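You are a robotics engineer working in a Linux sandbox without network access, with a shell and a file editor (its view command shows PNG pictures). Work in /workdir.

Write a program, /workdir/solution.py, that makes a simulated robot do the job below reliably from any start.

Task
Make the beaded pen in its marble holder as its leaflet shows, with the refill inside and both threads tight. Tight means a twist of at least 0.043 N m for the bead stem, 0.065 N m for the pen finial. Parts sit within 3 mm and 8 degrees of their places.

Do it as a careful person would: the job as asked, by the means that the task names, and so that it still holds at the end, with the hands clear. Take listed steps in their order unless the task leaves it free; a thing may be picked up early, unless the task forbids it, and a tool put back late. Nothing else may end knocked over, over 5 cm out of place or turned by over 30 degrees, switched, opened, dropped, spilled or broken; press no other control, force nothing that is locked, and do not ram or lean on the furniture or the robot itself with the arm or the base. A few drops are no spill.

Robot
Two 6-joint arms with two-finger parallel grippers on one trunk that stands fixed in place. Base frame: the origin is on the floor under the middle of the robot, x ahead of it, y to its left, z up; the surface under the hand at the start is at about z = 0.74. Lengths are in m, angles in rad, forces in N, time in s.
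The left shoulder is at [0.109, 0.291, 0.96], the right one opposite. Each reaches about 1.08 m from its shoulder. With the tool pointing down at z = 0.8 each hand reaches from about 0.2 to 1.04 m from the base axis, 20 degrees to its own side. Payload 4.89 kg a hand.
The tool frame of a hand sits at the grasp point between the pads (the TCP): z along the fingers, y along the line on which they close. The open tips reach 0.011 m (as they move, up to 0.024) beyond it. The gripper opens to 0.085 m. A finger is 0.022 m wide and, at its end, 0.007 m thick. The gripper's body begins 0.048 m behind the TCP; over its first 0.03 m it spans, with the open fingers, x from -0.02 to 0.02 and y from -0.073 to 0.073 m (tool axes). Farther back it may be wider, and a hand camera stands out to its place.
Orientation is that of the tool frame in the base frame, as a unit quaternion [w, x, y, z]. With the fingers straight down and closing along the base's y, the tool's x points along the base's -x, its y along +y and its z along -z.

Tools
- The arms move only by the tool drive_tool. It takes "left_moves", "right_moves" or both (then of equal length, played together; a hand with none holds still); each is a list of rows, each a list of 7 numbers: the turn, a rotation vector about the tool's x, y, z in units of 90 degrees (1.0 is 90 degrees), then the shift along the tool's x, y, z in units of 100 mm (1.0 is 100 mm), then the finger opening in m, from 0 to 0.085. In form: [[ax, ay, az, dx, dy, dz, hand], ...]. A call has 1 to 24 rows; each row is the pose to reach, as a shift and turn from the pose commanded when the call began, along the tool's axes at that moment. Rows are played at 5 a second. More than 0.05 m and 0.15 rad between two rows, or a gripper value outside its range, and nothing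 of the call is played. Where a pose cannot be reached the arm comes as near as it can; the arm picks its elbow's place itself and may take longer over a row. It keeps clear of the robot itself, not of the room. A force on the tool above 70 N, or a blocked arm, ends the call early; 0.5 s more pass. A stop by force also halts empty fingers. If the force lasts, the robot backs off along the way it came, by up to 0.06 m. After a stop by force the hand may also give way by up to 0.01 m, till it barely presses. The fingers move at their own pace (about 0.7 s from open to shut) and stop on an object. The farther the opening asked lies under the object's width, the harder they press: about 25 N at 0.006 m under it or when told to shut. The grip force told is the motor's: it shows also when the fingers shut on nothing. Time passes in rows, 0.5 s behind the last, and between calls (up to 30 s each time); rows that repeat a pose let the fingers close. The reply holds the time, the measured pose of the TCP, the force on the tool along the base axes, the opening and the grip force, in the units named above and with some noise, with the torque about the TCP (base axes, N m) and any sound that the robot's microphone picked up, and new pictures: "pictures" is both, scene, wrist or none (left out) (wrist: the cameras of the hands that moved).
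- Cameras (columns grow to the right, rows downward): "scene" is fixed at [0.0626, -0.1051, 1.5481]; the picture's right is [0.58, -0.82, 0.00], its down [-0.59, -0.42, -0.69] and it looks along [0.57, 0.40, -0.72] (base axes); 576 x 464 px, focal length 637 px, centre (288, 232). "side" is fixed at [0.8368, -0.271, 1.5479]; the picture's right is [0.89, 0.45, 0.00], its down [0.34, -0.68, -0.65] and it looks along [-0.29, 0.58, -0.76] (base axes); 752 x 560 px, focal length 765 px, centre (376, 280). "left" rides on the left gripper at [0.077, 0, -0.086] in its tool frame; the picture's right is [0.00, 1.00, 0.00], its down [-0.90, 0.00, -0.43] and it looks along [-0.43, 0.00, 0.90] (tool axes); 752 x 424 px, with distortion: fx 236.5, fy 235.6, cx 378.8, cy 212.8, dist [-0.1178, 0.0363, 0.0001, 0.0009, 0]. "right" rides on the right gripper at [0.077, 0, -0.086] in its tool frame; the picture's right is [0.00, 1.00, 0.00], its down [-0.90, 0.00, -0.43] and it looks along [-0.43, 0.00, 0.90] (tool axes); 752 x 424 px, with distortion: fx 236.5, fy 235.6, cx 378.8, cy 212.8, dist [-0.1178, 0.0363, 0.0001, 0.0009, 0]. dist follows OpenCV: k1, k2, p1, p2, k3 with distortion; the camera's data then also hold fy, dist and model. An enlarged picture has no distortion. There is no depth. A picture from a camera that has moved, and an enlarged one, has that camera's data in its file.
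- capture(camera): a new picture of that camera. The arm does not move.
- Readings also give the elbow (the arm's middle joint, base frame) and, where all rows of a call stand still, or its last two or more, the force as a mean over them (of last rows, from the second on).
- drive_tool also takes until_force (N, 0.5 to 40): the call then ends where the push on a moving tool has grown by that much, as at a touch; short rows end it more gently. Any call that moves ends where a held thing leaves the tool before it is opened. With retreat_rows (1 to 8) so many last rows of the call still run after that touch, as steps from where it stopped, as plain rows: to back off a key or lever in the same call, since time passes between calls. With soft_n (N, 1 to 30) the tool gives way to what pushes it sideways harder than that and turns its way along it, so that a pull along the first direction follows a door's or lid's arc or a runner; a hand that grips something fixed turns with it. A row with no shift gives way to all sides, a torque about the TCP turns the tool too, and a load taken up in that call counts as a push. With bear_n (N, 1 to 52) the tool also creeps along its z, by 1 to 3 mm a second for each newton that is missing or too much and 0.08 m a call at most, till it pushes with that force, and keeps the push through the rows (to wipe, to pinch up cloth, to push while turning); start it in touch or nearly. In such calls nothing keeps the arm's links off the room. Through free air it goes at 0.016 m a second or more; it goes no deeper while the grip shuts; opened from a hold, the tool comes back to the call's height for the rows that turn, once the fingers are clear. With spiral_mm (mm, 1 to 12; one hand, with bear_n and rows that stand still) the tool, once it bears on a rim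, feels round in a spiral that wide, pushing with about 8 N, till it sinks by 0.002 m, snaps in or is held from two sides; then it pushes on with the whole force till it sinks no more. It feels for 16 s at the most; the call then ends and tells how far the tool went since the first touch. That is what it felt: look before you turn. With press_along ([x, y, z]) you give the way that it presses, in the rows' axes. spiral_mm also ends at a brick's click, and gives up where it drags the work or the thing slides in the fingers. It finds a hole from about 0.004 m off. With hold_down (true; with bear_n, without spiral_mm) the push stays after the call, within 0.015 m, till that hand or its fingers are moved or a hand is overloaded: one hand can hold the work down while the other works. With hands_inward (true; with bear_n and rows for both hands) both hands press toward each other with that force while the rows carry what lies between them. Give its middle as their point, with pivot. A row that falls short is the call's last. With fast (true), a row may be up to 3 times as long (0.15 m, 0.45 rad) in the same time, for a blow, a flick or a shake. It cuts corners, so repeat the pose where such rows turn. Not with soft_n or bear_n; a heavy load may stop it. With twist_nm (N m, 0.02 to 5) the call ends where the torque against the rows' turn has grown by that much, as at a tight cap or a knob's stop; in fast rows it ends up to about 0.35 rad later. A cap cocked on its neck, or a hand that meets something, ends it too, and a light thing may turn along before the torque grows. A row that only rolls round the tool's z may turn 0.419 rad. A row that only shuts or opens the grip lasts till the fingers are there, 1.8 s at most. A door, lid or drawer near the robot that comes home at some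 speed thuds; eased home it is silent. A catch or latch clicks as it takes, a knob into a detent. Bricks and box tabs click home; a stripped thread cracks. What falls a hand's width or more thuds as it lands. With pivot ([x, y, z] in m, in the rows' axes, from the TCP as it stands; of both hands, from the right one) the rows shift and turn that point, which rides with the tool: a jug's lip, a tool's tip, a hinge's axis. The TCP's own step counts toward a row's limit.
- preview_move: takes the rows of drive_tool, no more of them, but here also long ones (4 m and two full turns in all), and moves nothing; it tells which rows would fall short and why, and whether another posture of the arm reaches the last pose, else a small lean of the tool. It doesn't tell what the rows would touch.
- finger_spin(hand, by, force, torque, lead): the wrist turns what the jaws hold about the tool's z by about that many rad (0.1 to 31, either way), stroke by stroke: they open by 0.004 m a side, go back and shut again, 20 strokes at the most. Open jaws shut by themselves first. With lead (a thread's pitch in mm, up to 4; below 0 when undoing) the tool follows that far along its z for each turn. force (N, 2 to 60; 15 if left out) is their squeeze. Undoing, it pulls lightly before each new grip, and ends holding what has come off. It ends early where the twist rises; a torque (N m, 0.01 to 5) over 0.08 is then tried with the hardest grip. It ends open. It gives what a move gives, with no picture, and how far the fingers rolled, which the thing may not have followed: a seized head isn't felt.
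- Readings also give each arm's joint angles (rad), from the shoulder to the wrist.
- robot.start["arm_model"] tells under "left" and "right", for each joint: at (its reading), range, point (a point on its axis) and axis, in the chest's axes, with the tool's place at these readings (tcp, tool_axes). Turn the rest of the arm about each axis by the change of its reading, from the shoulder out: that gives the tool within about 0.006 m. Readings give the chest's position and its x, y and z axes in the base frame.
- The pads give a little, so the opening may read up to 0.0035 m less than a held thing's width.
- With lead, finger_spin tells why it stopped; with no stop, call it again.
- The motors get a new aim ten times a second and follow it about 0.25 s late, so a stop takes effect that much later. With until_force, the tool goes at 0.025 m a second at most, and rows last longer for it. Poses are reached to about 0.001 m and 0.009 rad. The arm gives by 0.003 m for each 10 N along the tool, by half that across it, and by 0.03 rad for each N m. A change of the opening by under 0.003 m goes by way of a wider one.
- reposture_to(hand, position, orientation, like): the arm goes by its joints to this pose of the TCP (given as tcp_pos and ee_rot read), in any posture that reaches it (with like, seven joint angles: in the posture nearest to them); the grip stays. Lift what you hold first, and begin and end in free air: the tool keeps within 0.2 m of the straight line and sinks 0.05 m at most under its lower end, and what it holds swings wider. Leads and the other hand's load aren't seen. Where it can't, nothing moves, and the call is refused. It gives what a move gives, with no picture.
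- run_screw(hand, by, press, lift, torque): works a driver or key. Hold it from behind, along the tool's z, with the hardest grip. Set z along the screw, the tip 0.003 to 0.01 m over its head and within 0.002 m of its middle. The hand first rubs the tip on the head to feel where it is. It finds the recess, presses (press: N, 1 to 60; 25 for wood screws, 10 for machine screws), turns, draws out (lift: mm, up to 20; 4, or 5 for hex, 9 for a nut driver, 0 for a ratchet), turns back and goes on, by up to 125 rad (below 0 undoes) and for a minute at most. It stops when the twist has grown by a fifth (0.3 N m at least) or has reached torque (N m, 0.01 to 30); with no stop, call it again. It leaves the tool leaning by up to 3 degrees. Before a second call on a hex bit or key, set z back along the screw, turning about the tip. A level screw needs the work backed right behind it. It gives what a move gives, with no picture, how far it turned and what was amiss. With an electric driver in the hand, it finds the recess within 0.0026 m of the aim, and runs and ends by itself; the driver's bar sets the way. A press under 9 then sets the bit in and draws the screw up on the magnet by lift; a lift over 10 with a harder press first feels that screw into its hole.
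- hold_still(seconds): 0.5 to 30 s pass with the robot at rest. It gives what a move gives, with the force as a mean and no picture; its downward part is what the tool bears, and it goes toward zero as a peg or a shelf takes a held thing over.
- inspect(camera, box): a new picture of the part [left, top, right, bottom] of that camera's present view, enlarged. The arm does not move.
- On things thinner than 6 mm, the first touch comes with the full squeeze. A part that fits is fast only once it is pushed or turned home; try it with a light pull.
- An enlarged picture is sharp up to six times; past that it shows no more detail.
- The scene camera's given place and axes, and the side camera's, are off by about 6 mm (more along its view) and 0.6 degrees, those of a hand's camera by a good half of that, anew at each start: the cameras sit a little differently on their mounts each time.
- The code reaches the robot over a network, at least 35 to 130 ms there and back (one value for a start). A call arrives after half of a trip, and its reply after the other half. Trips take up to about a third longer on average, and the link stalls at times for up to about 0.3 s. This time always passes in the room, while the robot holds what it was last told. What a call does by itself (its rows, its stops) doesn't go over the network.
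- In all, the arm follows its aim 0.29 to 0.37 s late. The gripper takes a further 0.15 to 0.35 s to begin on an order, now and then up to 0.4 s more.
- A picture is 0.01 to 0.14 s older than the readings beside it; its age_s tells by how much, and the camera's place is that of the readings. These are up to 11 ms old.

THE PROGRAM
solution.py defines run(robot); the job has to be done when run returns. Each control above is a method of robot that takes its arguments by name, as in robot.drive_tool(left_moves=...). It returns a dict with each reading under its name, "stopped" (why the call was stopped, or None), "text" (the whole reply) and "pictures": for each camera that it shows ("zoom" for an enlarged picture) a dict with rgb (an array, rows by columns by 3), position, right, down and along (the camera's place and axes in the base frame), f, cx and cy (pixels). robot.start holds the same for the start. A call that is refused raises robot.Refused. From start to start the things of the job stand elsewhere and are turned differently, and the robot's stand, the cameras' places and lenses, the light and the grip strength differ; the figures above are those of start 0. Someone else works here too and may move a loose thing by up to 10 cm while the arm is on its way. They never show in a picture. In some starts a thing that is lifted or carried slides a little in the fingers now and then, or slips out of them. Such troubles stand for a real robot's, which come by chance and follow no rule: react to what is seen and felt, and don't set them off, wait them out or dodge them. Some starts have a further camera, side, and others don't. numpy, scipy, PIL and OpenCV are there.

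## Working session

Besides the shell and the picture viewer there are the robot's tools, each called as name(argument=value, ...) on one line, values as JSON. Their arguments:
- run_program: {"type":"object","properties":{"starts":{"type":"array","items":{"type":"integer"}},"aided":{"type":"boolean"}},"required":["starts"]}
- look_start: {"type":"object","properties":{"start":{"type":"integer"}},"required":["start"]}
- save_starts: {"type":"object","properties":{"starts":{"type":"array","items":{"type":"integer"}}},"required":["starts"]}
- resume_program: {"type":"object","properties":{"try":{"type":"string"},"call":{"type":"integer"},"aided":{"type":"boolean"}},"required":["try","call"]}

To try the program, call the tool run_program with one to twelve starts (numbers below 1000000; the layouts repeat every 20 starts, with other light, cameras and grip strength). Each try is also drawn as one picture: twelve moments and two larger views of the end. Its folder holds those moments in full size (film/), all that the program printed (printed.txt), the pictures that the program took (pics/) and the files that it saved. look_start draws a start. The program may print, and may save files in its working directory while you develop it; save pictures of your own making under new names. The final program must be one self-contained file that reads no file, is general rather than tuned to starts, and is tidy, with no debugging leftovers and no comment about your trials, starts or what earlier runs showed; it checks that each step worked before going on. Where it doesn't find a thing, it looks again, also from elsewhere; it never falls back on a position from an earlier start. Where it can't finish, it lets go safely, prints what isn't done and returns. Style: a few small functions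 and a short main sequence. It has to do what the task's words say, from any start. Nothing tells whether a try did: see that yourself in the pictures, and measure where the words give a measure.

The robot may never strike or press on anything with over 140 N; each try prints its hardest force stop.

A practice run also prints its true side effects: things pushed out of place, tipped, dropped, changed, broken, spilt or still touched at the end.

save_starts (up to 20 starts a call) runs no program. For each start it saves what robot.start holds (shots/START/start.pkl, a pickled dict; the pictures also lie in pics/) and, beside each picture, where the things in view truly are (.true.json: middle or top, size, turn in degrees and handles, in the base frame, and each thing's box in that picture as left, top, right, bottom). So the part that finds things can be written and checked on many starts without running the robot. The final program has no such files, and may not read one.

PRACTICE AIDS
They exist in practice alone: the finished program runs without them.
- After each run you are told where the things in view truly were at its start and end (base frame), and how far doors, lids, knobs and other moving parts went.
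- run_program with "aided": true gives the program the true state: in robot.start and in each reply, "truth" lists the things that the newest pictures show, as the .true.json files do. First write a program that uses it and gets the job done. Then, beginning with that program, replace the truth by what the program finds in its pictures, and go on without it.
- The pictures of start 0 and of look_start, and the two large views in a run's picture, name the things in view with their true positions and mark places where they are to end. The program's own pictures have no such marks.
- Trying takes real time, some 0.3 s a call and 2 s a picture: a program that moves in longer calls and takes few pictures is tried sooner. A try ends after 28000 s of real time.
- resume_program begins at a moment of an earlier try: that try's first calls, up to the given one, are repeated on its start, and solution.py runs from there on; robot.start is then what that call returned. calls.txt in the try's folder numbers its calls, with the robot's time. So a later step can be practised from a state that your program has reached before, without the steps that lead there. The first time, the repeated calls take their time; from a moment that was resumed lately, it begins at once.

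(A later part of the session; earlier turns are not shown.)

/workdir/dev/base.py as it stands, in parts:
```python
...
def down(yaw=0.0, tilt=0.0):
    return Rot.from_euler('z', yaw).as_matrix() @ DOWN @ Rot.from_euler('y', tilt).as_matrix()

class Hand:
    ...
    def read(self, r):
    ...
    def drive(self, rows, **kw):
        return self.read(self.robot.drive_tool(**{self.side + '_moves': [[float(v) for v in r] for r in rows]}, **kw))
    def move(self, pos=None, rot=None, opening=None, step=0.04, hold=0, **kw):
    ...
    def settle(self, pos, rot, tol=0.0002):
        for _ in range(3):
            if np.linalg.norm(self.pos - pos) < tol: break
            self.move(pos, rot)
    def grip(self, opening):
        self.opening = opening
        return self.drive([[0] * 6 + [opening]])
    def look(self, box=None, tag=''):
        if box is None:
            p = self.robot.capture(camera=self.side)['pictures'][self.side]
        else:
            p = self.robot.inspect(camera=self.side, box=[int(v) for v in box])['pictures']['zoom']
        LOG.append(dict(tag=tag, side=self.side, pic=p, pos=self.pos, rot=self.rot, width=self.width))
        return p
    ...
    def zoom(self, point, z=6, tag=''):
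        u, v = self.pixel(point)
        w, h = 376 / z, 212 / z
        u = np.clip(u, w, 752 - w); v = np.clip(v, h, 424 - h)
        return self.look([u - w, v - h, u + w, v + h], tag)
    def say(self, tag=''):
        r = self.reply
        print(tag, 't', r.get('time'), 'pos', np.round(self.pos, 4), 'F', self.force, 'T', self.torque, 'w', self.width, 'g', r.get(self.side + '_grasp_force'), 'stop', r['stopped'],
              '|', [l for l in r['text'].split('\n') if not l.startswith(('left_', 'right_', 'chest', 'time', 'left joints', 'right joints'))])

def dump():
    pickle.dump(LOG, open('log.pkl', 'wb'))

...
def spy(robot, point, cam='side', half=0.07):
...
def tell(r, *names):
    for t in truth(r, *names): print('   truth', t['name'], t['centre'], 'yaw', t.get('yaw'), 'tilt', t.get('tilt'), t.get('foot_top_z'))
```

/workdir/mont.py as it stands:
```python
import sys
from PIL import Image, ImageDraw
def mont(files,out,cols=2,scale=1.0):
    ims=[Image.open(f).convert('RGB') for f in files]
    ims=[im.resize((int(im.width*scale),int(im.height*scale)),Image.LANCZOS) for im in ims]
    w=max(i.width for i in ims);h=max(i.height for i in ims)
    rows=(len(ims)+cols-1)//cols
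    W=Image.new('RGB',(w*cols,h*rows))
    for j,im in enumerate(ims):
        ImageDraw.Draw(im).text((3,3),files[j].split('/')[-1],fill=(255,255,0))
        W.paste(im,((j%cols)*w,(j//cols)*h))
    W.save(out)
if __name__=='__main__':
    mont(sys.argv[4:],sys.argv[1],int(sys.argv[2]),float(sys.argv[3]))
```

resume_program(try="runs/004_start0", call=69, aided=true)

```text
start 0: the program ran to its end; ended at 150 s after 13 calls; force stops 0; side effects: none; picture: runs/005_start0/film.png
truly, at the start (base frame, m): pen barrel middle [0.691, 0.394, 0.783], turned -74.0 degrees; ink refill middle [0.648, 0.382, 0.777], turned -74.0 degrees; brass spacer bead middle [0.622, 0.105, 0.744], turned 107.0 degrees; teal clay bead middle [0.721, 0.248, 0.745], turned 135.0 degrees; pink clay bead middle [0.599, 0.034, 0.746], turned 158.0 degrees; daisy clay bead middle [0.718, 0.092, 0.748], turned 82.0 degrees; purple clay bead middle [0.668, 0.126, 0.746], turned 6.0 degrees; white clay bead middle [0.479, 0.246, 0.745], turned 58.0 degrees; brass spacer bead middle [0.456, 0.16, 0.744], turned 58.0 degrees; bead stem middle [0.605, 0.369, 0.818], turned -74.0 degrees; pen finial middle [0.541, 0.265, 0.747], turned -136.0 degrees; earring box middle [0.525, -0.058, 0.749], turned -86.0 degrees; pink mailer left inner wall middle [0.543, -0.143, 0.741], turned to -0.0 degrees (shut 90.0, open 0.0); pendant box middle [0.635, -0.058, 0.749], turned -86.0 degrees; pink mailer left wall top middle [0.543, -0.174, 0.741], turned to -0.0 degrees (shut 90.0, open 0.0); pen parts block middle [0.648, 0.382, 0.757], turned -74.0 degrees
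truly, at the end (base frame, m): pen barrel middle [0.634, 0.23, 0.785], turned 180.0 degrees; ink refill middle [0.635, 0.23, 0.786], turned -175.0 degrees; brass spacer bead middle [0.622, 0.105, 0.744], turned 107.0 degrees; teal clay bead middle [0.721, 0.248, 0.745], turned 135.0 degrees; pink clay bead middle [0.599, 0.034, 0.746], turned 158.0 degrees; daisy clay bead middle [0.718, 0.092, 0.748], turned 82.0 degrees; purple clay bead middle [0.668, 0.126, 0.746], turned 6.0 degrees; white clay bead middle [0.479, 0.246, 0.745], turned 58.0 degrees; brass spacer bead middle [0.456, 0.16, 0.744], turned 58.0 degrees; bead stem middle [0.635, 0.23, 0.871], turned 107.0 degrees; pen finial middle [0.541, 0.265, 0.747], turned -136.0 degrees; marble pen holder middle [0.635, 0.23, 0.761], turned -90.0 degrees; pen parts block middle [0.648, 0.381, 0.757], turned -74.0 degrees; earring box middle [0.525, -0.058, 0.749], turned -86.0 degrees; pink mailer left inner wall middle [0.543, -0.143, 0.741], turned to -0.0 degrees (shut 90.0, open 0.0); pendant box middle [0.635, -0.058, 0.749], turned -86.0 degrees
truly, parts that move: pink mailer left inner wall turns from 90 (shut) to 0 (open) degrees: -0 at the start, -0 to -0 on the way, -0 at the end; pink mailer left wall top turns from 90 (shut) to 0 (open) degrees: -0 at the start, -0 to -0 on the way, -0 at the end
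spin t 91.9 pos [0.6349 0.2313 0.9124] F [ 0.6 -0.5 -0.7] T [ 0.01  0.02 -0.03] w 0.0128 g 0.0 stop None | ['fingers rolled: 3.997', 'strokes: 3']
   truth pen barrel [0.634, 0.23, 0.785] yaw 68.0 tilt 0 [0.746, 0.824]
   truth bead stem [0.634, 0.23, 0.872] yaw 60.0 tilt 0 [0.82, 0.923]
   truth marble pen holder [0.635, 0.23, 0.761] yaw -90.0 tilt 0 [0.74, 0.782]
spin t 111.5 pos [0.6344 0.2315 0.9125] F [-0.6 -0.3  0.2] T [0.   0.   0.01] w 0.0128 g 0.1 stop None | ['fingers rolled: 3.997', 'strokes: 3']
   truth pen barrel [0.635, 0.23, 0.785] yaw -138.0 tilt 0 [0.746, 0.824]
   truth bead stem [0.635, 0.23, 0.872] yaw -165.0 tilt 0 [0.82, 0.923]
   truth marble pen holder [0.635, 0.23, 0.761] yaw -90.0 tilt 0 [0.74, 0.782]
spin t 131.1 pos [0.6332 0.2309 0.9124] F [-0.4  0.   0. ] T [-0.01 -0.02  0.01] w 0.0128 g 0.1 stop None | ['fingers rolled: 3.997', 'strokes: 3']
   truth pen barrel [0.635, 0.23, 0.785] yaw 15.0 tilt 0 [0.746, 0.824]
   truth bead stem [0.634, 0.23, 0.871] yaw -29.0 tilt 0 [0.82, 0.923]
   truth marble pen holder [0.635, 0.23, 0.761] yaw -90.0 tilt 0 [0.74, 0.782]
spin t 150.0 pos [0.6338 0.2323 0.9124] F [-0.5 -0.2  0. ] T [0.01 0.02 0.01] w 0.0128 g 0.0 stop None | ['fingers rolled: 3.997', 'strokes: 2']
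   truth pen barrel [0.634, 0.23, 0.785] yaw 180.0 tilt 0 [0.746, 0.824]
   truth bead stem [0.635, 0.23, 0.871] yaw 107.0 tilt 0 [0.82, 0.923]
   truth marble pen holder [0.635, 0.23, 0.761] yaw -90.0 tilt 0 [0.74, 0.782]
time: 150.0
left_tcp_pos: [0.6338, 0.2323, 0.9124]
left_ee_rot: [-0.007, 0.971, 0.238, -0.002]
left_force: [-0.5, -0.2, 0.0]
left_mean force: [0.07, -0.3, -0.11]
left_ft_torque: [0.01, 0.02, 0.01]
left_gripper_width: 0.0128
left_grasp_force: 0.0
left_joint angles: [0.098, 0.372, 0.0, 1.737, 2.101, 1.583, -2.564]
left_elbow: [0.2128, 0.4001, 1.3549]
right_tcp_pos: [0.5522, -0.0964, 1.0007]
right_ee_rot: [0.0, 0.0, 1.0, 0.0]
right_force: [-0.3, -0.3, 0.5]
right_mean force: [0.07, 0.07, -0.04]
right_ft_torque: [-0.02, 0.02, -0.01]
right_gripper_width: 0.0852
right_grasp_force: 0.0
right_joint angles: [0.353, 0.246, 0.0, 1.662, 1.908, 1.571, 0.353]
right_elbow: [0.1558, -0.3802, 1.375]
chest position: [0.0002, -0.0002, 0.96]
chest axes: [[1.0, 0.0, 0.0], [0.0, 1.0, 0.0], [0.0, 0.0, 1.0]]
fingers rolled: 3.997
strokes: 2
```

```bash
cd /workdir; cat > dev/kin.py <<'E'
import pickle, numpy as np
from scipy.spatial.transform import Rotation as Rot
from scipy.optimize import least_squares
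s=pickle.load(open('shots/0/start.pkl','rb'))
def fk(side,q):
    m=s['arm_model'][side]
    R=np.eye(3); t=np.zeros(3); pts=[]
    for i in range(7):
        a=np.array(m['axis'][i]); p=np.array(m['point'][i])
        pts.append(R@p+t+[0,0,.96])
        if np.linalg.norm(a)==0: continue
        Q=Rot.from_rotvec(a/np.linalg.norm(a)*(q[i]-m['at'][i])).as_matrix()
        t=t+R@(p-Q@p); R=R@Q
    return R@np.array(m['tcp'])+t+[0,0,.96], R@np.array(m['tool_axes']).T, np.array(pts)
def ik(side,pos,rot,n=40):
    m=s['arm_model'][side]; rg=np.array(m['range']); idx=[0,1,3,4,5,6]; out=[]
    rng=np.random.default_rng(0)
    for k in range(n):
        def f(x):
            q=np.zeros(7); q[idx]=x; p,R,_=fk(side,q)
            return np.r_[p-pos,0.2*Rot.from_matrix(R@rot.T).as_rotvec()]
        r=least_squares(f,rng.uniform(rg[idx,0],rg[idx,1]),bounds=(rg[idx,0],rg[idx,1]))
        if r.cost<1e-8:
            q=np.zeros(7); q[idx]=r.x
            if not any(np.allclose(q,o,atol=.02) for o in out): out.append(q)
    return out
def side_rot(az,dip):
    z=np.array([np.cos(az)*np.cos(dip),np.sin(az)*np.cos(dip),-np.sin(dip)])
    y=np.array([np.sin(az),-np.cos(az),0]); return np.c_[np.cross(y,z),y,z]
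if __name__=='__main__':
    np.set_printoptions(precision=3,suppress=True,linewidth=160)
    print(side_rot(1.1,.26))
    for pos in ([.53,.23,.805],[.85,.26,.805],[.5,-.1,.95]):
        for az in (55,75):
            for q in ik('right',np.array(pos),side_rot(np.radians(az),np.radians(15)),25):
                if abs(q[0])<1.8: print(pos,az,q,'elbow',fk('right',q)[2][3],'w1',fk('right',q)[2][4],'w2',fk('right',q)[2][5])
E
python3 dev/kin.py
```

```text
[[ 0.117  0.891  0.438]
 [ 0.229 -0.454  0.861]
 [ 0.966  0.    -0.257]]
[0.53, 0.23, 0.805] 55 [ 0.701  0.82   0.     1.567  0.546 -1.32  -0.069] elbow [ 0.293 -0.214  1.25 ] w1 [ 0.498 -0.041  0.964] w2 [0.416 0.056 0.964]
[0.53, 0.23, 0.805] 75 [0.574 1.147 0.    1.594 3.965 0.866 2.912] elbow [ 0.382 -0.204  1.135] w1 [ 0.51  -0.121  0.774] w2 [ 0.441 -0.014  0.774]
[0.53, 0.23, 0.805] 75 [ 0.574  0.872  0.     1.464  0.418 -0.866 -0.23 ] elbow [ 0.33  -0.237  1.233] w1 [ 0.567 -0.084  0.962] w2 [0.498 0.023 0.962]
[0.85, 0.26, 0.805] 55 [0.476 1.613 0.    0.406 3.296 1.104 3.006] elbow [ 0.434 -0.219  0.942] w1 [ 0.748 -0.058  0.772] w2 [0.69  0.055 0.772]
[0.5, -0.1, 0.95] 55 [-0.018  0.588  0.     2.491  4.202  0.642  2.775] elbow [ 0.296 -0.417  1.314] w1 [ 0.32  -0.418  0.923] w2 [ 0.323 -0.291  0.923]
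[0.5, -0.1, 0.95] 55 [-0.018  0.163  0.     2.191  0.336 -0.642 -0.367] elbow [ 0.129 -0.414  1.379] w1 [ 0.407 -0.419  1.103] w2 [ 0.409 -0.292  1.103]
[0.5, -0.1, 0.95] 75 [-0.106  0.45   0.     2.444  3.418  0.304  2.115] elbow [ 0.245 -0.433  1.343] w1 [ 0.34  -0.443  0.963] w2 [ 0.353 -0.317  0.963]
[0.5, -0.1, 0.95] 75 [-0.106  0.441  0.     1.932 -0.246 -0.303 -1.027] elbow [ 0.241 -0.432  1.344] w1 [ 0.512 -0.461  1.063] w2 [ 0.526 -0.335  1.063]
```

```bash
cd /workdir; cat >> dev/base.py <<'E'

def side_rot(az, dip):
    z = np.array([np.cos(az) * np.cos(dip), np.sin(az) * np.cos(dip), -np.sin(dip)])
    y = np.array([np.sin(az), -np.cos(az), 0])
    return np.c_[np.cross(y, z), y, z]

def quat(R):
    x, y, z, w = Rot.from_matrix(R).as_quat()
    return [float(w), float(x), float(y), float(z)]
E
cat > dev/e4.py <<'E'
def run(robot):
    L = Hand(robot, 'left'); L.opening = 0.0
    R = Hand(robot, 'right')
    H = np.array([0.635, 0.23, 0.803])
    r = R.read(robot.reposture_to(hand='right', position=[0.56, -0.22, 1.0], orientation=quat(side_rot(0.35, 0.2)), like=[0.05, 0.1, 0, 2.2, 0.5, -1.4, 0.0]))
    print(r['text'])
    robot.capture(camera='side')
    az = np.arctan2(H[1] + 0.42, H[0] - 0.06)
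    Q = side_rot(az, 0.2)
    R.move(H - 0.10 * Q[:, 2] + [0, 0, 0.05], Q, opening=0.04); R.say('near'); print(R.reply['right_joint angles'])
    R.move(H - 0.06 * Q[:, 2], Q); R.say('near')
    R.look(tag='r'); R.zoom(H, 3, 'r')
    R.move(H - 0.010 * Q[:, 2], Q, step=0.01); R.settle(H - 0.010 * Q[:, 2], Q); R.say('at')
    R.zoom(H, 3, 'r')
    R.grip(0.0); R.say('grip')
    R.look(tag='r')
    r = spy(robot, H + [0, 0, 0.05], half=0.15); tell(r, 'barrel', 'stem', 'holder')
    for k in range(3):
        r = L.read(robot.finger_spin(hand='left', by=8.0, force=30, lead=1.0)); L.say('spin'); R.read(r); R.say('   right')
        r = spy(robot, H + [0, 0, 0.05]); tell(r, 'barrel', 'stem', 'holder')
    L.zoom(H + [0, 0, 0.03], 6, 'stem on')
    dump()
E
cat dev/base.py dev/e4.py > solution.py
```

```text
(no output)
```

resume_program(try="runs/004_start0", call=69, aided=true)

```text
start 0: the program ran to its end; ended at 189 s after 25 calls; force stops 0; side effects: pn barrel is still touched; picture: runs/006_start0/film.png
truly, at the start (base frame, m): pen barrel middle [0.691, 0.394, 0.783], turned -74.0 degrees; ink refill middle [0.648, 0.382, 0.777], turned -74.0 degrees; brass spacer bead middle [0.622, 0.105, 0.744], turned 107.0 degrees; teal clay bead middle [0.721, 0.248, 0.745], turned 135.0 degrees; pink clay bead middle [0.599, 0.034, 0.746], turned 158.0 degrees; daisy clay bead middle [0.718, 0.092, 0.748], turned 82.0 degrees; purple clay bead middle [0.668, 0.126, 0.746], turned 6.0 degrees; white clay bead middle [0.479, 0.246, 0.745], turned 58.0 degrees; brass spacer bead middle [0.456, 0.16, 0.744], turned 58.0 degrees; bead stem middle [0.605, 0.369, 0.818], turned -74.0 degrees; pen finial middle [0.541, 0.265, 0.747], turned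 -136.0 degrees; earring box middle [0.525, -0.058, 0.749], turned -86.0 degrees; pink mailer left inner wall middle [0.543, -0.143, 0.741], turned to -0.0 degrees (shut 90.0, open 0.0); pendant box middle [0.635, -0.058, 0.749], turned -86.0 degrees; pink mailer left wall top middle [0.543, -0.174, 0.741], turned to -0.0 degrees (shut 90.0, open 0.0); pen parts block middle [0.648, 0.382, 0.757], turned -74.0 degrees
truly, at the end (base frame, m): pen barrel middle [0.635, 0.23, 0.785], turned -77.0 degrees; brass spacer bead middle [0.622, 0.105, 0.744], turned 107.0 degrees; teal clay bead middle [0.721, 0.248, 0.745], turned 135.0 degrees; pink clay bead middle [0.599, 0.034, 0.746], turned 158.0 degrees; daisy clay bead middle [0.718, 0.092, 0.748], turned 82.0 degrees; purple clay bead middle [0.668, 0.126, 0.746], turned 6.0 degrees; white clay bead middle [0.479, 0.246, 0.745], turned 58.0 degrees; brass spacer bead middle [0.456, 0.16, 0.744], turned 58.0 degrees; bead stem middle [0.635, 0.23, 0.869], turned -50.0 degrees; pen finial middle [0.541, 0.265, 0.747], turned -136.0 degrees; marble pen holder middle [0.635, 0.23, 0.761], turned -90.0 degrees; pen parts block middle [0.648, 0.381, 0.757], turned -74.0 degrees; pen leaflet middle [0.916, 0.209, 0.873], turned -103.0 degrees; pendant box middle [0.635, -0.058, 0.749], turned -86.0 degrees; earring box middle [0.525, -0.058, 0.749], turned -86.0 degrees
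truly, parts that move: pink mailer left inner wall turns from 90 (shut) to 0 (open) degrees: -0 at the start, -0 to -0 on the way, -0 at the end; pink mailer left wall top turns from 90 (shut) to 0 (open) degrees: -0 at the start, -0 to -0 on the way, -0 at the end; pink mailer left outer wall turns from 90 (shut) to 0 (open) degrees: -0 at the start, -0 to -0 on the way, -0 at the end; pink mailer left back ear turns from 90 (shut) to 0 (open) degrees: 0 at the start, 0 to 0 on the way, 0 at the end
0
right_joint angles: [-0.052, -0.045, 0.0, 2.272, 0.442, -1.178, -0.084]
right_elbow: [0.0424, -0.4128, 1.3856]
chest position: [0.0002, -0.0002, 0.96]
chest axes: [[1.0, 0.0, 0.0], [0.0, 1.0, 0.0], [0.0, 0.0, 1.0]]
near t 79.0 pos [0.5682 0.1563 0.8727] F [-0.1  0.3  0.2] T [ 0.03 -0.03 -0.04] w 0.0399 g 0.0 stop None | []
[0.593, 0.654, 0.0, 1.707, 0.583, -1.319, -0.052]
near t 80.1 pos [0.5964 0.185  0.8152] F [ 0.   0.  -0.2] T [ 0.01 -0.01 -0.01] w 0.0399 g 0.1 stop None | []
at t 84.9 pos [0.6283 0.2219 0.8051] F [-0.6  0.   0.4] T [ 0.03 -0.02  0.  ] w 0.0399 g 0.0 stop None | []
grip t 86.3 pos [0.6281 0.2222 0.8052] F [-2.   1.1  0. ] T [ 0.   -0.02  0.05] w 0.0113 g 24.8 stop None | []
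   truth pen barrel [0.635, 0.23, 0.785] yaw -78.0 tilt 0 [0.746, 0.824]
   truth bead stem [0.635, 0.23, 0.872] yaw -74.0 tilt 0 [0.82, 0.923]
   truth marble pen holder [0.635, 0.23, 0.761] yaw -90.0 tilt 0 [0.74, 0.782]
spin t 117.5 pos [0.6351 0.2303 0.9114] F [-0.9  0.2  0. ] T [-0.01  0.03 -0.03] w 0.0128 g 0.1 stop None | ['fingers rolled: 7.994', 'strokes: 4']
   right t 117.5 pos [0.6283 0.2221 0.8052] F [ 0.3 -0.4  0.2] T [ 0.04  0.   -0.01] w 0.0113 g 24.4 stop None | ['fingers rolled: 7.994', 'strokes: 4']
   truth pen barrel [0.635, 0.23, 0.785] yaw -77.0 tilt 0 [0.746, 0.824]
   truth bead stem [0.635, 0.23, 0.87] yaw -156.0 tilt 0 [0.819, 0.922]
   truth marble pen holder [0.635, 0.23, 0.761] yaw -90.0 tilt 0 [0.74, 0.782]
spin t 149.4 pos [0.6357 0.2292 0.9099] F [ 0.6 -0.5 -0.6] T [-0.02 -0.02  0.02] w 0.0128 g 0.0 stop None | ['fingers rolled: 7.994', 'strokes: 4']
   right t 149.4 pos [0.6283 0.222  0.8051] F [ 0.1 -0.3 -0.2] T [ 0.   -0.04 -0.01] w 0.0113 g 25.0 stop None | ['fingers rolled: 7.994', 'strokes: 4']
   truth pen barrel [0.635, 0.23, 0.785] yaw -78.0 tilt 0 [0.746, 0.824]
   truth bead stem [0.635, 0.23, 0.869] yaw 117.0 tilt 0 [0.818, 0.921]
   truth marble pen holder [0.635, 0.23, 0.761] yaw -90.0 tilt 0 [0.74, 0.782]
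spin t 189.2 pos [0.6355 0.2294 0.9094] F [-1.1 -0.7 -0.5] T [0.01 0.   0.03] w 0.0128 g 0.1 stop None | ['fingers rolled: 7.994', 'strokes: 4']
   right t 189.2 pos [0.6284 0.222  0.8051] F [ 0.4 -0.4 -0.4] T [ 0.01  0.   -0.03] w 0.0113 g 24.8 stop None | ['fingers rolled: 7.994', 'strokes: 4']
   truth pen barrel [0.635, 0.23, 0.785] yaw -77.0 tilt 0 [0.746, 0.824]
   truth bead stem [0.635, 0.23, 0.869] yaw -50.0 tilt 0 [0.817, 0.92]
   truth marble pen holder [0.635, 0.23, 0.761] yaw -90.0 tilt 0 [0.74, 0.782]
```

```bash
cd /workdir; R=runs/006_start0; tail -28 $R/calls.txt | tr '\n' ';'; head -3 $R/printed.txt; ls $R/pics | grep png | tr '\n' ' '; python3 mont.py pics/m.png 3 0.75 $(ls $R/pics/*.png | tail -n 10 | head -6)
```

```text
67 69.8 s drive_tool;68 69.9 s inspect;69 72.2 s drive_tool;70 76.2 s reposture_to;71 76.2 s capture;72 79.0 s drive_tool;73 80.1 s drive_tool;74 80.1 s capture;75 80.2 s inspect;76 82.1 s drive_tool;77 83.0 s drive_tool;78 84.0 s drive_tool;79 84.9 s drive_tool;80 84.9 s inspect;81 86.3 s drive_tool;82 86.3 s capture;83 86.4 s capture;84 86.5 s inspect;85 117.5 s finger_spin;86 117.5 s capture;87 117.6 s inspect;88 149.4 s finger_spin;89 149.5 s capture;90 149.5 s inspect;91 189.2 s finger_spin;92 189.3 s capture;93 189.3 s inspect;94 189.4 s inspect;time: 76.2
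left_tcp_pos: [0.6352, 0.231, 0.9122]
left_ee_rot: [-0.001, -0.335, 0.942, 0.001]
086_side.png 089_right.png 090_zoom.png 096_zoom.png 098_right.png 099_side.png 100_zoom.png 103_side.png 104_zoom.png 107_side.png 108_zoom.png 111_side.png 112_zoom.png 113_zoom.png 
```

View /workdir/pics/m.png

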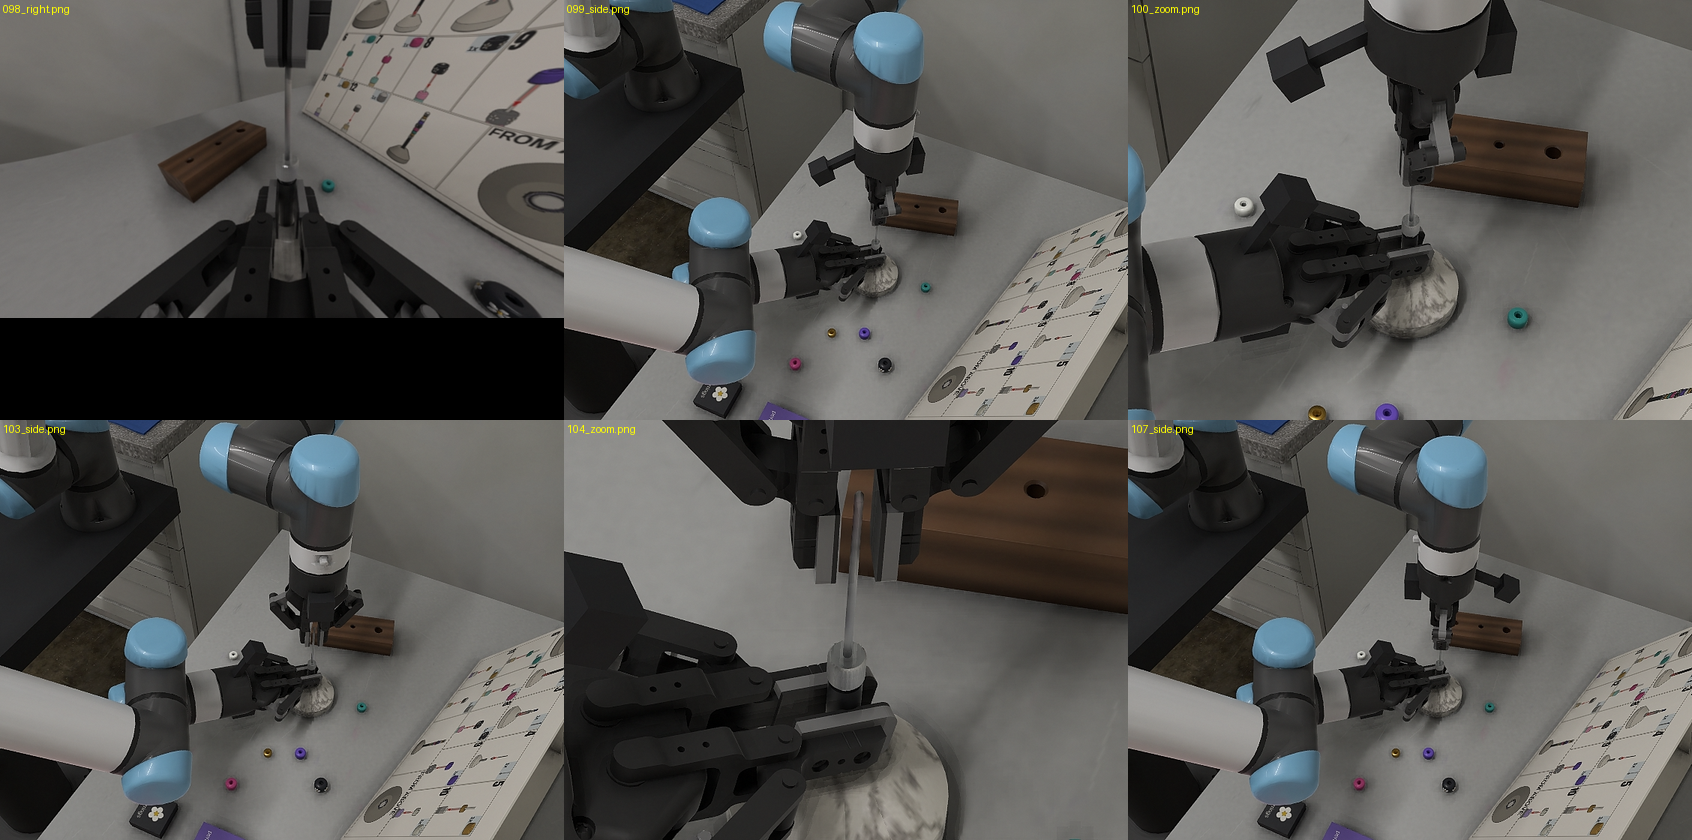

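```bash
cd /workdir; cat > dev/e5.py <<'E'
def twist(robot, L, R, n=8):
    a = []
    for _ in range(n):
        r = robot.hold_still(seconds=0.5); L.read(r); R.read(r)
        lever = np.r_[L.pos[:2] - R.pos[:2], 0]
        a.append([L.torque[2], R.torque[2] - np.cross(lever, np.array(r['right_mean force']))[2]])
    a = np.array(a)
    print('    twist', a.mean(0).round(3), 'sd', a.std(0).round(3), 'g', r['left_grasp_force'])
    return r

def run(robot):
    L = Hand(robot, 'left'); R = Hand(robot, 'right')
    H = np.array([0.635, 0.23, 0.803])
    def show(*n):
        r = robot.inspect(camera='side', box=[380, 280, 460, 380]); tell(r, *n)
    r = twist(robot, L, R); print(r['text'])
    L.grip(0.0); L.say('grip'); twist(robot, L, R, 4)
    print(L.reply['text'][-300:])
    for k in range(2):
        L.drive([[0, 0, 0.05 * (i + 1), 0, 0, 0, 0.0] for i in range(4)]); L.say('turn')
        twist(robot, L, R); show('stem', 'barrel')
    r = L.read(robot.finger_spin(hand='left', by=1.0, force=60, torque=0.09)); L.say('spin60'); show('stem', 'barrel')
    r = L.read(robot.finger_spin(hand='left', by=1.0, force=60, torque=0.09, lead=0.01)); L.say('spin60'); show('stem', 'barrel')
    r = L.read(robot.finger_spin(hand='left', by=1.0, force=60, torque=0.3)); L.say('spin60'); show('stem', 'barrel')
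E
cat dev/base.py dev/e5.py > solution.py
```

```text
(no output)
```

resume_program(try="runs/006_start0", call=91, aided=true)

```text
start 0: the program ran to its end; ended at 270 s after 39 calls; force stops 0; side effects: pn barrel is still touched; picture: runs/007_start0/film.png
truly, at the start (base frame, m): pen barrel middle [0.691, 0.394, 0.783], turned -74.0 degrees; ink refill middle [0.648, 0.382, 0.777], turned -74.0 degrees; brass spacer bead middle [0.622, 0.105, 0.744], turned 107.0 degrees; teal clay bead middle [0.721, 0.248, 0.745], turned 135.0 degrees; pink clay bead middle [0.599, 0.034, 0.746], turned 158.0 degrees; daisy clay bead middle [0.718, 0.092, 0.748], turned 82.0 degrees; purple clay bead middle [0.668, 0.126, 0.746], turned 6.0 degrees; white clay bead middle [0.479, 0.246, 0.745], turned 58.0 degrees; brass spacer bead middle [0.456, 0.16, 0.744], turned 58.0 degrees; bead stem middle [0.605, 0.369, 0.818], turned -74.0 degrees; pen finial middle [0.541, 0.265, 0.747], turned -136.0 degrees; earring box middle [0.525, -0.058, 0.749], turned -86.0 degrees; pink mailer left inner wall middle [0.543, -0.143, 0.741], turned to -0.0 degrees (shut 90.0, open 0.0); pendant box middle [0.635, -0.058, 0.749], turned -86.0 degrees; pink mailer left wall top middle [0.543, -0.174, 0.741], turned to -0.0 degrees (shut 90.0, open 0.0); pen parts block middle [0.648, 0.382, 0.757], turned -74.0 degrees
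truly, at the end (base frame, m): pen barrel middle [0.635, 0.23, 0.785], turned -78.0 degrees; brass spacer bead middle [0.622, 0.105, 0.744], turned 107.0 degrees; teal clay bead middle [0.721, 0.248, 0.745], turned 135.0 degrees; pink clay bead middle [0.599, 0.034, 0.746], turned 158.0 degrees; daisy clay bead middle [0.718, 0.092, 0.748], turned 82.0 degrees; purple clay bead middle [0.668, 0.126, 0.746], turned 6.0 degrees; white clay bead middle [0.479, 0.246, 0.745], turned 58.0 degrees; brass spacer bead middle [0.456, 0.16, 0.744], turned 58.0 degrees; bead stem middle [0.635, 0.23, 0.869], turned -50.0 degrees; pen finial middle [0.541, 0.265, 0.747], turned -136.0 degrees; marble pen holder middle [0.635, 0.23, 0.761], turned -90.0 degrees; pen parts block middle [0.648, 0.381, 0.757], turned -74.0 degrees; pen leaflet middle [0.916, 0.209, 0.873], turned -103.0 degrees; pendant box middle [0.635, -0.058, 0.749], turned -86.0 degrees; earring box middle [0.525, -0.058, 0.749], turned -86.0 degrees
truly, parts that move: pink mailer left inner wall turns from 90 (shut) to 0 (open) degrees: -0 at the start, -0 to -0 on the way, -0 at the end; pink mailer left wall top turns from 90 (shut) to 0 (open) degrees: -0 at the start, -0 to -0 on the way, -0 at the end; pink mailer left outer wall turns from 90 (shut) to 0 (open) degrees: -0 at the start, -0 to -0 on the way, -0 at the end; pink mailer left back ear turns from 90 (shut) to 0 (open) degrees: 0 at the start, 0 to 0 on the way, 0 at the end
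0.0
left_joint angles: [0.101, 0.384, 0.0, 1.73, 2.101, 1.583, -1.225]
left_elbow: [0.2151, 0.3978, 1.3534]
right_tcp_pos: [0.6286, 0.2219, 0.8054]
right_ee_rot: [-0.257, 0.707, 0.317, 0.578]
right_force: [0.4, -0.5, 0.7]
right_mean force: [0.0, 0.1, -0.16]
right_ft_torque: [-0.01, 0.01, -0.02]
right_gripper_width: 0.011
right_grasp_force: 24.8
right_joint angles: [0.63, 0.92, 0.0, 1.396, 0.541, -1.365, -0.045]
right_elbow: [0.3291, -0.2167, 1.217]
chest position: [0.0002, -0.0002, 0.96]
chest axes: [[1.0, 0.0, 0.0], [0.0, 1.0, 0.0], [0.0, 0.0, 1.0]]
grip t 198.9 pos [0.6358 0.2297 0.9089] F [-0.9  0.7 -0.5] T [ 0.   -0.02 -0.01] w 0.0028 g 19.7 stop None | []
    twist [-0.01  -0.016] sd [0.007 0.007] g 19.6
08]
right_ft_torque: [0.01, 0.0, -0.02]
right_gripper_width: 0.011
right_grasp_force: 25.3
right_joint angles: [0.63, 0.92, 0.0, 1.396, 0.539, -1.365, -0.045]
right_elbow: [0.3291, -0.2167, 1.217]
chest position: [0.0002, -0.0002, 0.96]
chest axes: [[1.0, 0.0, 0.0], [0.0, 1.0, 0.0], [0.0, 0.0, 1.0]]
turn t 204.7 pos [0.6357 0.229  0.909 ] F [0.6 0.7 0.1] T [ 0.01 -0.01  0.02] w 0.0028 g 19.7 stop None | []
    twist [-0.001 -0.001] sd [0.013 0.017] g 19.0
   truth pen barrel [0.635, 0.23, 0.785] yaw -77.0 tilt 0 [0.746, 0.824]
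   truth bead stem [0.636, 0.23, 0.869] yaw -49.0 tilt 0 [0.817, 0.92]
turn t 214.7 pos [0.6354 0.2295 0.9091] F [ 0.6 -0.6 -0.8] T [-0.01 -0.1   0.02] w 0.0028 g 19.8 stop None | []
    twist [0.012 0.003] sd [0.019 0.01 ] g 18.8
   truth pen barrel [0.635, 0.23, 0.785] yaw -77.0 tilt 0 [0.746, 0.824]
   truth bead stem [0.636, 0.23, 0.869] yaw -49.0 tilt 1 [0.817, 0.92]
spin60 t 238.7 pos [0.6355 0.229  0.9091] F [-0.3 -0.3  0.2] T [0.04 0.02 0.05] w 0.0128 g 0.0 stop None | ['fingers rolled: 0.995', 'strokes: 2']
   truth pen barrel [0.635, 0.23, 0.785] yaw -77.0 tilt 0 [0.746, 0.824]
   truth bead stem [0.635, 0.23, 0.869] yaw -50.0 tilt 0 [0.817, 0.92]
spin60 t 254.2 pos [0.6353 0.2294 0.9091] F [ 0.  -0.4  0. ] T [-0.04 -0.02 -0.01] w 0.0128 g 0.1 stop None | ['fingers rolled: 0.995', 'strokes: 2']
   truth pen barrel [0.635, 0.23, 0.785] yaw -77.0 tilt 0 [0.746, 0.824]
   truth bead stem [0.636, 0.23, 0.869] yaw -50.0 tilt 0 [0.817, 0.92]
spin60 t 269.8 pos [0.6355 0.2291 0.909 ] F [0.2 0.1 0.8] T [0.03 0.02 0.02] w 0.0128 g 0.1 stop None | ['fingers rolled: 0.995', 'strokes: 2']
   truth pen barrel [0.635, 0.23, 0.785] yaw -78.0 tilt 0 [0.746, 0.824]
   truth bead stem [0.635, 0.23, 0.869] yaw -50.0 tilt 0 [0.817, 0.92]
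```

```bash
cd /workdir; grep -vE "^(left_|right_|chest|time)" runs/007_start0/printed.txt | cut -c1-330; grep mean runs/007_start0/printed.txt
```

```text
    twist [-0.008  0.001] sd [0.016 0.009] g 0.0
grip t 198.9 pos [0.6358 0.2297 0.9089] F [-0.9  0.7 -0.5] T [ 0.   -0.02 -0.01] w 0.0028 g 19.7 stop None | []
    twist [-0.01  -0.016] sd [0.007 0.007] g 19.6
08]
turn t 204.7 pos [0.6357 0.229  0.909 ] F [0.6 0.7 0.1] T [ 0.01 -0.01  0.02] w 0.0028 g 19.7 stop None | []
    twist [-0.001 -0.001] sd [0.013 0.017] g 19.0
   truth pen barrel [0.635, 0.23, 0.785] yaw -77.0 tilt 0 [0.746, 0.824]
   truth bead stem [0.636, 0.23, 0.869] yaw -49.0 tilt 0 [0.817, 0.92]
turn t 214.7 pos [0.6354 0.2295 0.9091] F [ 0.6 -0.6 -0.8] T [-0.01 -0.1   0.02] w 0.0028 g 19.8 stop None | []
    twist [0.012 0.003] sd [0.019 0.01 ] g 18.8
   truth pen barrel [0.635, 0.23, 0.785] yaw -77.0 tilt 0 [0.746, 0.824]
   truth bead stem [0.636, 0.23, 0.869] yaw -49.0 tilt 1 [0.817, 0.92]
spin60 t 238.7 pos [0.6355 0.229  0.9091] F [-0.3 -0.3  0.2] T [0.04 0.02 0.05] w 0.0128 g 0.0 stop None | ['fingers rolled: 0.995', 'strokes: 2']
   truth pen barrel [0.635, 0.23, 0.785] yaw -77.0 tilt 0 [0.746, 0.824]
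   truth bead stem [0.635, 0.23, 0.869] yaw -50.0 tilt 0 [0.817, 0.92]
spin60 t 254.2 pos [0.6353 0.2294 0.9091] F [ 0.  -0.4  0. ] T [-0.04 -0.02 -0.01] w 0.0128 g 0.1 stop None | ['fingers rolled: 0.995', 'strokes: 2']
   truth pen barrel [0.635, 0.23, 0.785] yaw -77.0 tilt 0 [0.746, 0.824]
   truth bead stem [0.636, 0.23, 0.869] yaw -50.0 tilt 0 [0.817, 0.92]
spin60 t 269.8 pos [0.6355 0.2291 0.909 ] F [0.2 0.1 0.8] T [0.03 0.02 0.02] w 0.0128 g 0.1 stop None | ['fingers rolled: 0.995', 'strokes: 2']
   truth pen barrel [0.635, 0.23, 0.785] yaw -78.0 tilt 0 [0.746, 0.824]
   truth bead stem [0.635, 0.23, 0.869] yaw -50.0 tilt 0 [0.817, 0.92]
left_mean force: [0.0, 0.13, 0.27]
right_mean force: [0.0, 0.1, -0.16]
```

```bash
cd /workdir; cat > dev/e6.py <<'E'
def twist(robot, L, R, n=4):
    a = [[L.torque[2], 0]]
    for _ in range(n):
        r = robot.hold_still(seconds=0.5); L.read(r); R.read(r)
        lever = np.r_[L.pos[:2] - R.pos[:2], 0]
        a.append([L.torque[2], R.torque[2] - np.cross(lever, np.array(r['right_mean force']))[2]])
    a = np.array(a)
    print('    twist L', a[:, 0], 'R', a[1:, 1].round(3), 'mean', a[1:].mean(0).round(3), 'F', r['left_mean force'])
    return r

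def run(robot):
    L = Hand(robot, 'left'); R = Hand(robot, 'right')
    def show(*n):
        r = robot.inspect(camera='side', box=[380, 280, 460, 380]); tell(r, *n)
    P = np.array([0.6353, 0.2298, 0.91])
    L.move(P, down(-0.5), opening=0.024)
    L.move(P - [0, 0, 0.06], down(-0.5), step=0.004, until_force=2); L.say('palm')
    R.zoom([0.635, 0.23, 0.85], 2); L.look()
    L.move(P + [0, 0, 0.045], down(-0.5))
    C = np.array([0.6353, 0.2298, 0.8305])
    yaw = -0.3
    Q = down(yaw, -0.5)
    print('tool z', Q[:, 2], 'x', Q[:, 0])
    L.move(P + [0, 0, 0.045], Q)
    L.move(C - 0.017 * Q[:, 2], Q, step=0.01, until_force=3); L.say('collar')
    L.settle(C - 0.017 * Q[:, 2], Q)
    L.grip(0.0); L.say('grip')
    R.zoom([0.635, 0.23, 0.85], 2); show('stem', 'barrel')
    twist(robot, L, R)
    axis = Q.T @ [0, 0, -1]
    for k in range(14):
        a = np.radians(3 if k < 8 else 8)
        L.drive([[*(axis * a * (i + 1) / 2 / (np.pi / 2)), 0, 0, 0, 0.0] for i in range(2)], pivot=[0, 0, 0.017]); L.say('turn')
        print('    hand yaw', np.degrees(np.arctan2(-L.rot[0, 1], L.rot[1, 1])).round(1))
        twist(robot, L, R, 2); show('stem', 'barrel')
E
cat dev/base.py dev/e6.py > solution.py; python3 -c "
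exec(open('dev/base.py').read()); print(down(-0.3,-0.5))"
```

```text
[[-0.83838664  0.29552021  0.45801271]
 [ 0.25934338  0.95533649 -0.14167993]
 [-0.47942554  0.         -0.87758256]]
```

resume_program(try="runs/006_start0", call=91, aided=true)

```text
start 0: the program ran to its end; ended at 257 s after 73 calls; force stops 0; side effects: pn barrel is still touched; pn stem is still touched; picture: runs/008_start0/film.png
truly, at the start (base frame, m): pen barrel middle [0.691, 0.394, 0.783], turned -74.0 degrees; ink refill middle [0.648, 0.382, 0.777], turned -74.0 degrees; brass spacer bead middle [0.622, 0.105, 0.744], turned 107.0 degrees; teal clay bead middle [0.721, 0.248, 0.745], turned 135.0 degrees; pink clay bead middle [0.599, 0.034, 0.746], turned 158.0 degrees; daisy clay bead middle [0.718, 0.092, 0.748], turned 82.0 degrees; purple clay bead middle [0.668, 0.126, 0.746], turned 6.0 degrees; white clay bead middle [0.479, 0.246, 0.745], turned 58.0 degrees; brass spacer bead middle [0.456, 0.16, 0.744], turned 58.0 degrees; bead stem middle [0.605, 0.369, 0.818], turned -74.0 degrees; pen finial middle [0.541, 0.265, 0.747], turned -136.0 degrees; earring box middle [0.525, -0.058, 0.749], turned -86.0 degrees; pink mailer left inner wall middle [0.543, -0.143, 0.741], turned to -0.0 degrees (shut 90.0, open 0.0); pendant box middle [0.635, -0.058, 0.749], turned -86.0 degrees; pink mailer left wall top middle [0.543, -0.174, 0.741], turned to -0.0 degrees (shut 90.0, open 0.0); pen parts block middle [0.648, 0.382, 0.757], turned -74.0 degrees
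truly, at the end (base frame, m): pen barrel middle [0.635, 0.229, 0.785], turned -81.0 degrees; brass spacer bead middle [0.622, 0.105, 0.744], turned 107.0 degrees; teal clay bead middle [0.721, 0.248, 0.745], turned 135.0 degrees; pink clay bead middle [0.599, 0.034, 0.746], turned 158.0 degrees; daisy clay bead middle [0.718, 0.092, 0.748], turned 82.0 degrees; purple clay bead middle [0.668, 0.126, 0.746], turned 6.0 degrees; white clay bead middle [0.479, 0.246, 0.745], turned 58.0 degrees; brass spacer bead middle [0.456, 0.16, 0.744], turned 58.0 degrees; bead stem middle [0.634, 0.229, 0.869], turned -78.0 degrees; pen finial middle [0.541, 0.265, 0.747], turned -136.0 degrees; marble pen holder middle [0.635, 0.229, 0.761], turned -90.0 degrees; pen parts block middle [0.648, 0.381, 0.757], turned -74.0 degrees; pen leaflet middle [0.916, 0.209, 0.873], turned -103.0 degrees; pendant box middle [0.635, -0.058, 0.749], turned -86.0 degrees; earring box middle [0.525, -0.058, 0.749], turned -86.0 degrees; pink mailer left inner wall middle [0.543, -0.143, 0.741], turned to -0.0 degrees (shut 90.0, open 0.0)
truly, parts that move: pink mailer left inner wall turns from 90 (shut) to 0 (open) degrees: -0 at the start, -0 to -0 on the way, -0 at the end; pink mailer left wall top turns from 90 (shut) to 0 (open) degrees: -0 at the start, -0 to -0 on the way, -0 at the end
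1 0.3] T [0.05 0.   0.13] w 0.0128 g 24.7 stop None | []
    hand yaw -40.8
    twist L [0.13 0.14 0.14] R [-0.119 -0.098] mean [ 0.14  -0.109] F [1.47, 5.13, -0.34]
   truth pen barrel [0.635, 0.229, 0.786] yaw -78.0 tilt 0 [0.747, 0.825]
   truth bead stem [0.635, 0.228, 0.869] yaw -73.0 tilt 0 [0.818, 0.921]
turn t 238.2 pos [0.6287 0.2353 0.8462] F [1.8 3.3 0.7] T [ 0.09 -0.01  0.12] w 0.0128 g 24.6 stop None | []
    hand yaw -48.8
    twist L [0.12 0.11 0.11] R [-0.118 -0.067] mean [ 0.11  -0.093] F [0.73, 3.96, -0.01]
   truth pen barrel [0.635, 0.229, 0.785] yaw -81.0 tilt 1 [0.746, 0.824]
   truth bead stem [0.635, 0.228, 0.869] yaw -77.0 tilt 1 [0.817, 0.92]
turn t 241.5 pos [0.6302 0.236  0.846 ] F [ 0.4  1.3 -0.7] T [0.04 0.02 0.07] w 0.0128 g 24.4 stop None | []
    hand yaw -57.1
    twist L [0.07 0.08 0.06] R [-0.057 -0.056] mean [ 0.07  -0.056] F [0.96, 1.37, -0.08]
   truth pen barrel [0.635, 0.229, 0.785] yaw -81.0 tilt 0 [0.746, 0.824]
   truth bead stem [0.635, 0.229, 0.869] yaw -77.0 tilt 0 [0.817, 0.92]
turn t 244.8 pos [0.6307 0.2365 0.8459] F [ 2.2  1.7 -0.2] T [ 0.07 -0.04  0.12] w 0.0128 g 24.9 stop None | []
    hand yaw -65.0
    twist L [0.12 0.15 0.13] R [-0.129 -0.119] mean [ 0.14  -0.124] F [2.07, 1.84, 0.23]
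   truth pen barrel [0.635, 0.229, 0.785] yaw -81.0 tilt 1 [0.746, 0.824]
   truth bead stem [0.634, 0.229, 0.869] yaw -77.0 tilt 1 [0.817, 0.92]
turn t 248.1 pos [0.6314 0.2373 0.8461] F [3.6 1.5 0.1] T [ 0.06 -0.17  0.13] w 0.0128 g 25.6 stop None | []
    hand yaw -73.0
    twist L [0.13 0.11 0.09] R [-0.132 -0.131] mean [ 0.1   -0.132] F [3.9, 1.8, -0.32]
   truth pen barrel [0.635, 0.229, 0.785] yaw -81.0 tilt 1 [0.746, 0.824]
   truth bead stem [0.634, 0.229, 0.869] yaw -78.0 tilt 1 [0.817, 0.92]
turn t 251.5 pos [0.6327 0.2377 0.8462] F [ 4.6  1.6 -0.5] T [ 0.09 -0.04  0.12] w 0.0128 g 24.4 stop None | []
    hand yaw -81.0
    twist L [0.12 0.12 0.13] R [-0.132 -0.091] mean [ 0.125 -0.111] F [4.06, 1.91, -0.03]
   truth pen barrel [0.635, 0.229, 0.785] yaw -81.0 tilt 1 [0.746, 0.824]
   truth bead stem [0.634, 0.229, 0.869] yaw -78.0 tilt 1 [0.817, 0.92]
turn t 254.8 pos [0.6341 0.2376 0.8461] F [3.1 0.6 0.4] T [ 0.01 -0.02  0.12] w 0.0128 g 25.2 stop None | []
    hand yaw -88.9
    twist L [0.12 0.1  0.09] R [-0.123 -0.131] mean [ 0.095 -0.127] F [2.38, 0.05, -0.05]
   truth pen barrel [0.635, 0.229, 0.785] yaw -81.0 tilt 1 [0.746, 0.824]
   truth bead stem [0.634, 0.229, 0.869] yaw -78.0 tilt 1 [0.817, 0.92]
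```

```bash
cd /workdir; R=runs/008_start0; head -48 $R/printed.txt | grep -v barrel | cut -c1-200; ls $R/pics | grep png | tr '\n' ' '
```

```text
palm t 194.1 pos [0.6355 0.2292 0.8719] F [-0.7 -0.2  1.4] T [-0.03 -0.01 -0.04] w 0.024 g 0.0 stop stopped in row 12 (left hand): the force on the tool changed by as much as was asked; the commanded 
tool z [ 0.45801271 -0.14167993 -0.87758256] x [-0.83838664  0.25934338 -0.47942554]
collar t 202.2 pos [0.6296 0.2323 0.8455] F [-0.1  1.3 -0.5] T [-0.12  0.03 -0.04] w 0.024 g 0.0 stop None | []
grip t 206.2 pos [0.6261 0.2323 0.846 ] F [ 1.5  1.  -0.1] T [-0.08  0.04  0.02] w 0.0128 g 24.2 stop None | []
   truth bead stem [0.635, 0.23, 0.869] yaw -49.0 tilt 0 [0.817, 0.92]
    twist L [ 0.02  0.01  0.03  0.02 -0.01] R [-0.003 -0.031  0.008 -0.032] mean [ 0.012 -0.014] F [0.87, 0.43, -0.06]
turn t 211.7 pos [0.6263 0.2328 0.846 ] F [0.4 0.5 0.7] T [-0.04  0.02  0.04] w 0.0128 g 24.8 stop None | []
    hand yaw -19.9
    twist L [0.04 0.04 0.07] R [-0.032 -0.042] mean [ 0.055 -0.037] F [0.53, 1.05, 0.54]
   truth bead stem [0.635, 0.23, 0.869] yaw -52.0 tilt 0 [0.817, 0.92]
turn t 215.0 pos [0.6267 0.2332 0.8461] F [ 1.5  1.3 -0.5] T [0.   0.   0.04] w 0.0128 g 25.0 stop None | []
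    hand yaw -23.0
    twist L [0.04 0.03 0.03] R [-0.08  -0.049] mean [ 0.03  -0.064] F [0.5, 0.94, 0.19]
   truth bead stem [0.635, 0.23, 0.869] yaw -55.0 tilt 0 [0.817, 0.92]
turn t 218.3 pos [0.627  0.2334 0.8461] F [-2.3  3.3  0.4] T [0.01 0.02 0.06] w 0.0128 g 24.8 stop None | []
    hand yaw -26.0
    twist L [0.06 0.06 0.06] R [-0.072 -0.071] mean [ 0.06  -0.071] F [-0.62, 3.29, 0.55]
   truth bead stem [0.635, 0.229, 0.869] yaw -58.0 tilt 0 [0.817, 0.92]
turn t 221.6 pos [0.6269 0.2336 0.8461] F [-0.2  3.3 -0.1] T [0.02 0.11 0.07] w 0.0128 g 24.3 stop None | []
    hand yaw -29.2
    twist L [0.07 0.06 0.06] R [-0.07 -0.09] mean [ 0.06 -0.08] F [0.44, 3.39, -0.17]
   truth bead stem [0.635, 0.229, 0.869] yaw -61.0 tilt 0 [0.817, 0.92]
turn t 224.9 pos [0.6267 0.2342 0.8462] F [1.7 2.2 0.5] T [0.02 0.02 0.11] w 0.0128 g 24.3 stop None | []
    hand yaw -32.0
    twist L [0.11 0.07 0.07] R [-0.139 -0.046] mean [ 0.07  -0.092] F [1.76, 2.91, -0.04]
   truth bead stem [0.635, 0.229, 0.869] yaw -64.0 tilt 0 [0.818, 0.921]
turn t 228.3 pos [0.6271 0.2344 0.8462] F [2.6 3.3 0. ] T [ 0.17 -0.03  0.08] w 0.0128 g 25.5 stop None | []
    hand yaw -35.1
    twist L [0.08 0.1  0.1 ] R [-0.066 -0.087] mean [ 0.1   -0.077] F [0.89, 4.9, 0.22]
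   truth bead stem [0.635, 0.229, 0.869] yaw -67.0 tilt 0 [0.818, 0.92]
turn t 231.6 pos [0.628  0.2348 0.8461] F [-1.5  2.7  0. ] T [0.03 0.03 0.07] w 0.0128 g 24.4 stop None | []
    hand yaw -38.0
    twist L [0.07 0.1  0.15] R [-0.104 -0.124] mean [ 0.125 -0.114] F [-0.78, 3.54, -0.3]
   truth bead stem [0.635, 0.229, 0.869] yaw -70.0 tilt 0 [0.817, 0.92]
turn t 234.9 pos [0.6278 0.2348 0.8465] F [1.3 5.1 0.3] T [0.05 0.   0.13] w 0.0128 g 24.7 stop None | []
    hand yaw -40.8
    twist L [0.13 0.14 0.14] R [-0.119 -0.098] mean [ 0.14  -0.109] F [1.47, 5.13, -0.34]
   truth bead stem [0.635, 0.228, 0.869] yaw -73.0 tilt 0 [0.818, 0.921]
turn t 238.2 pos [0.6287 0.2353 0.8462] F [1.8 3.3 0.7] T [ 0.09 -0.01  0.12] w 0.0128 g 24.6 stop None | []
115_zoom.png 116_left.png 125_zoom.png 126_zoom.png 135_zoom.png 139_zoom.png 143_zoom.png 147_zoom.png 152_zoom.png 156_zoom.png 160_zoom.png 164_zoom.png 169_zoom.png 173_zoom.png 177_zoom.png 181_zoom.png 186_zoom.png 190_zoom.png 
```

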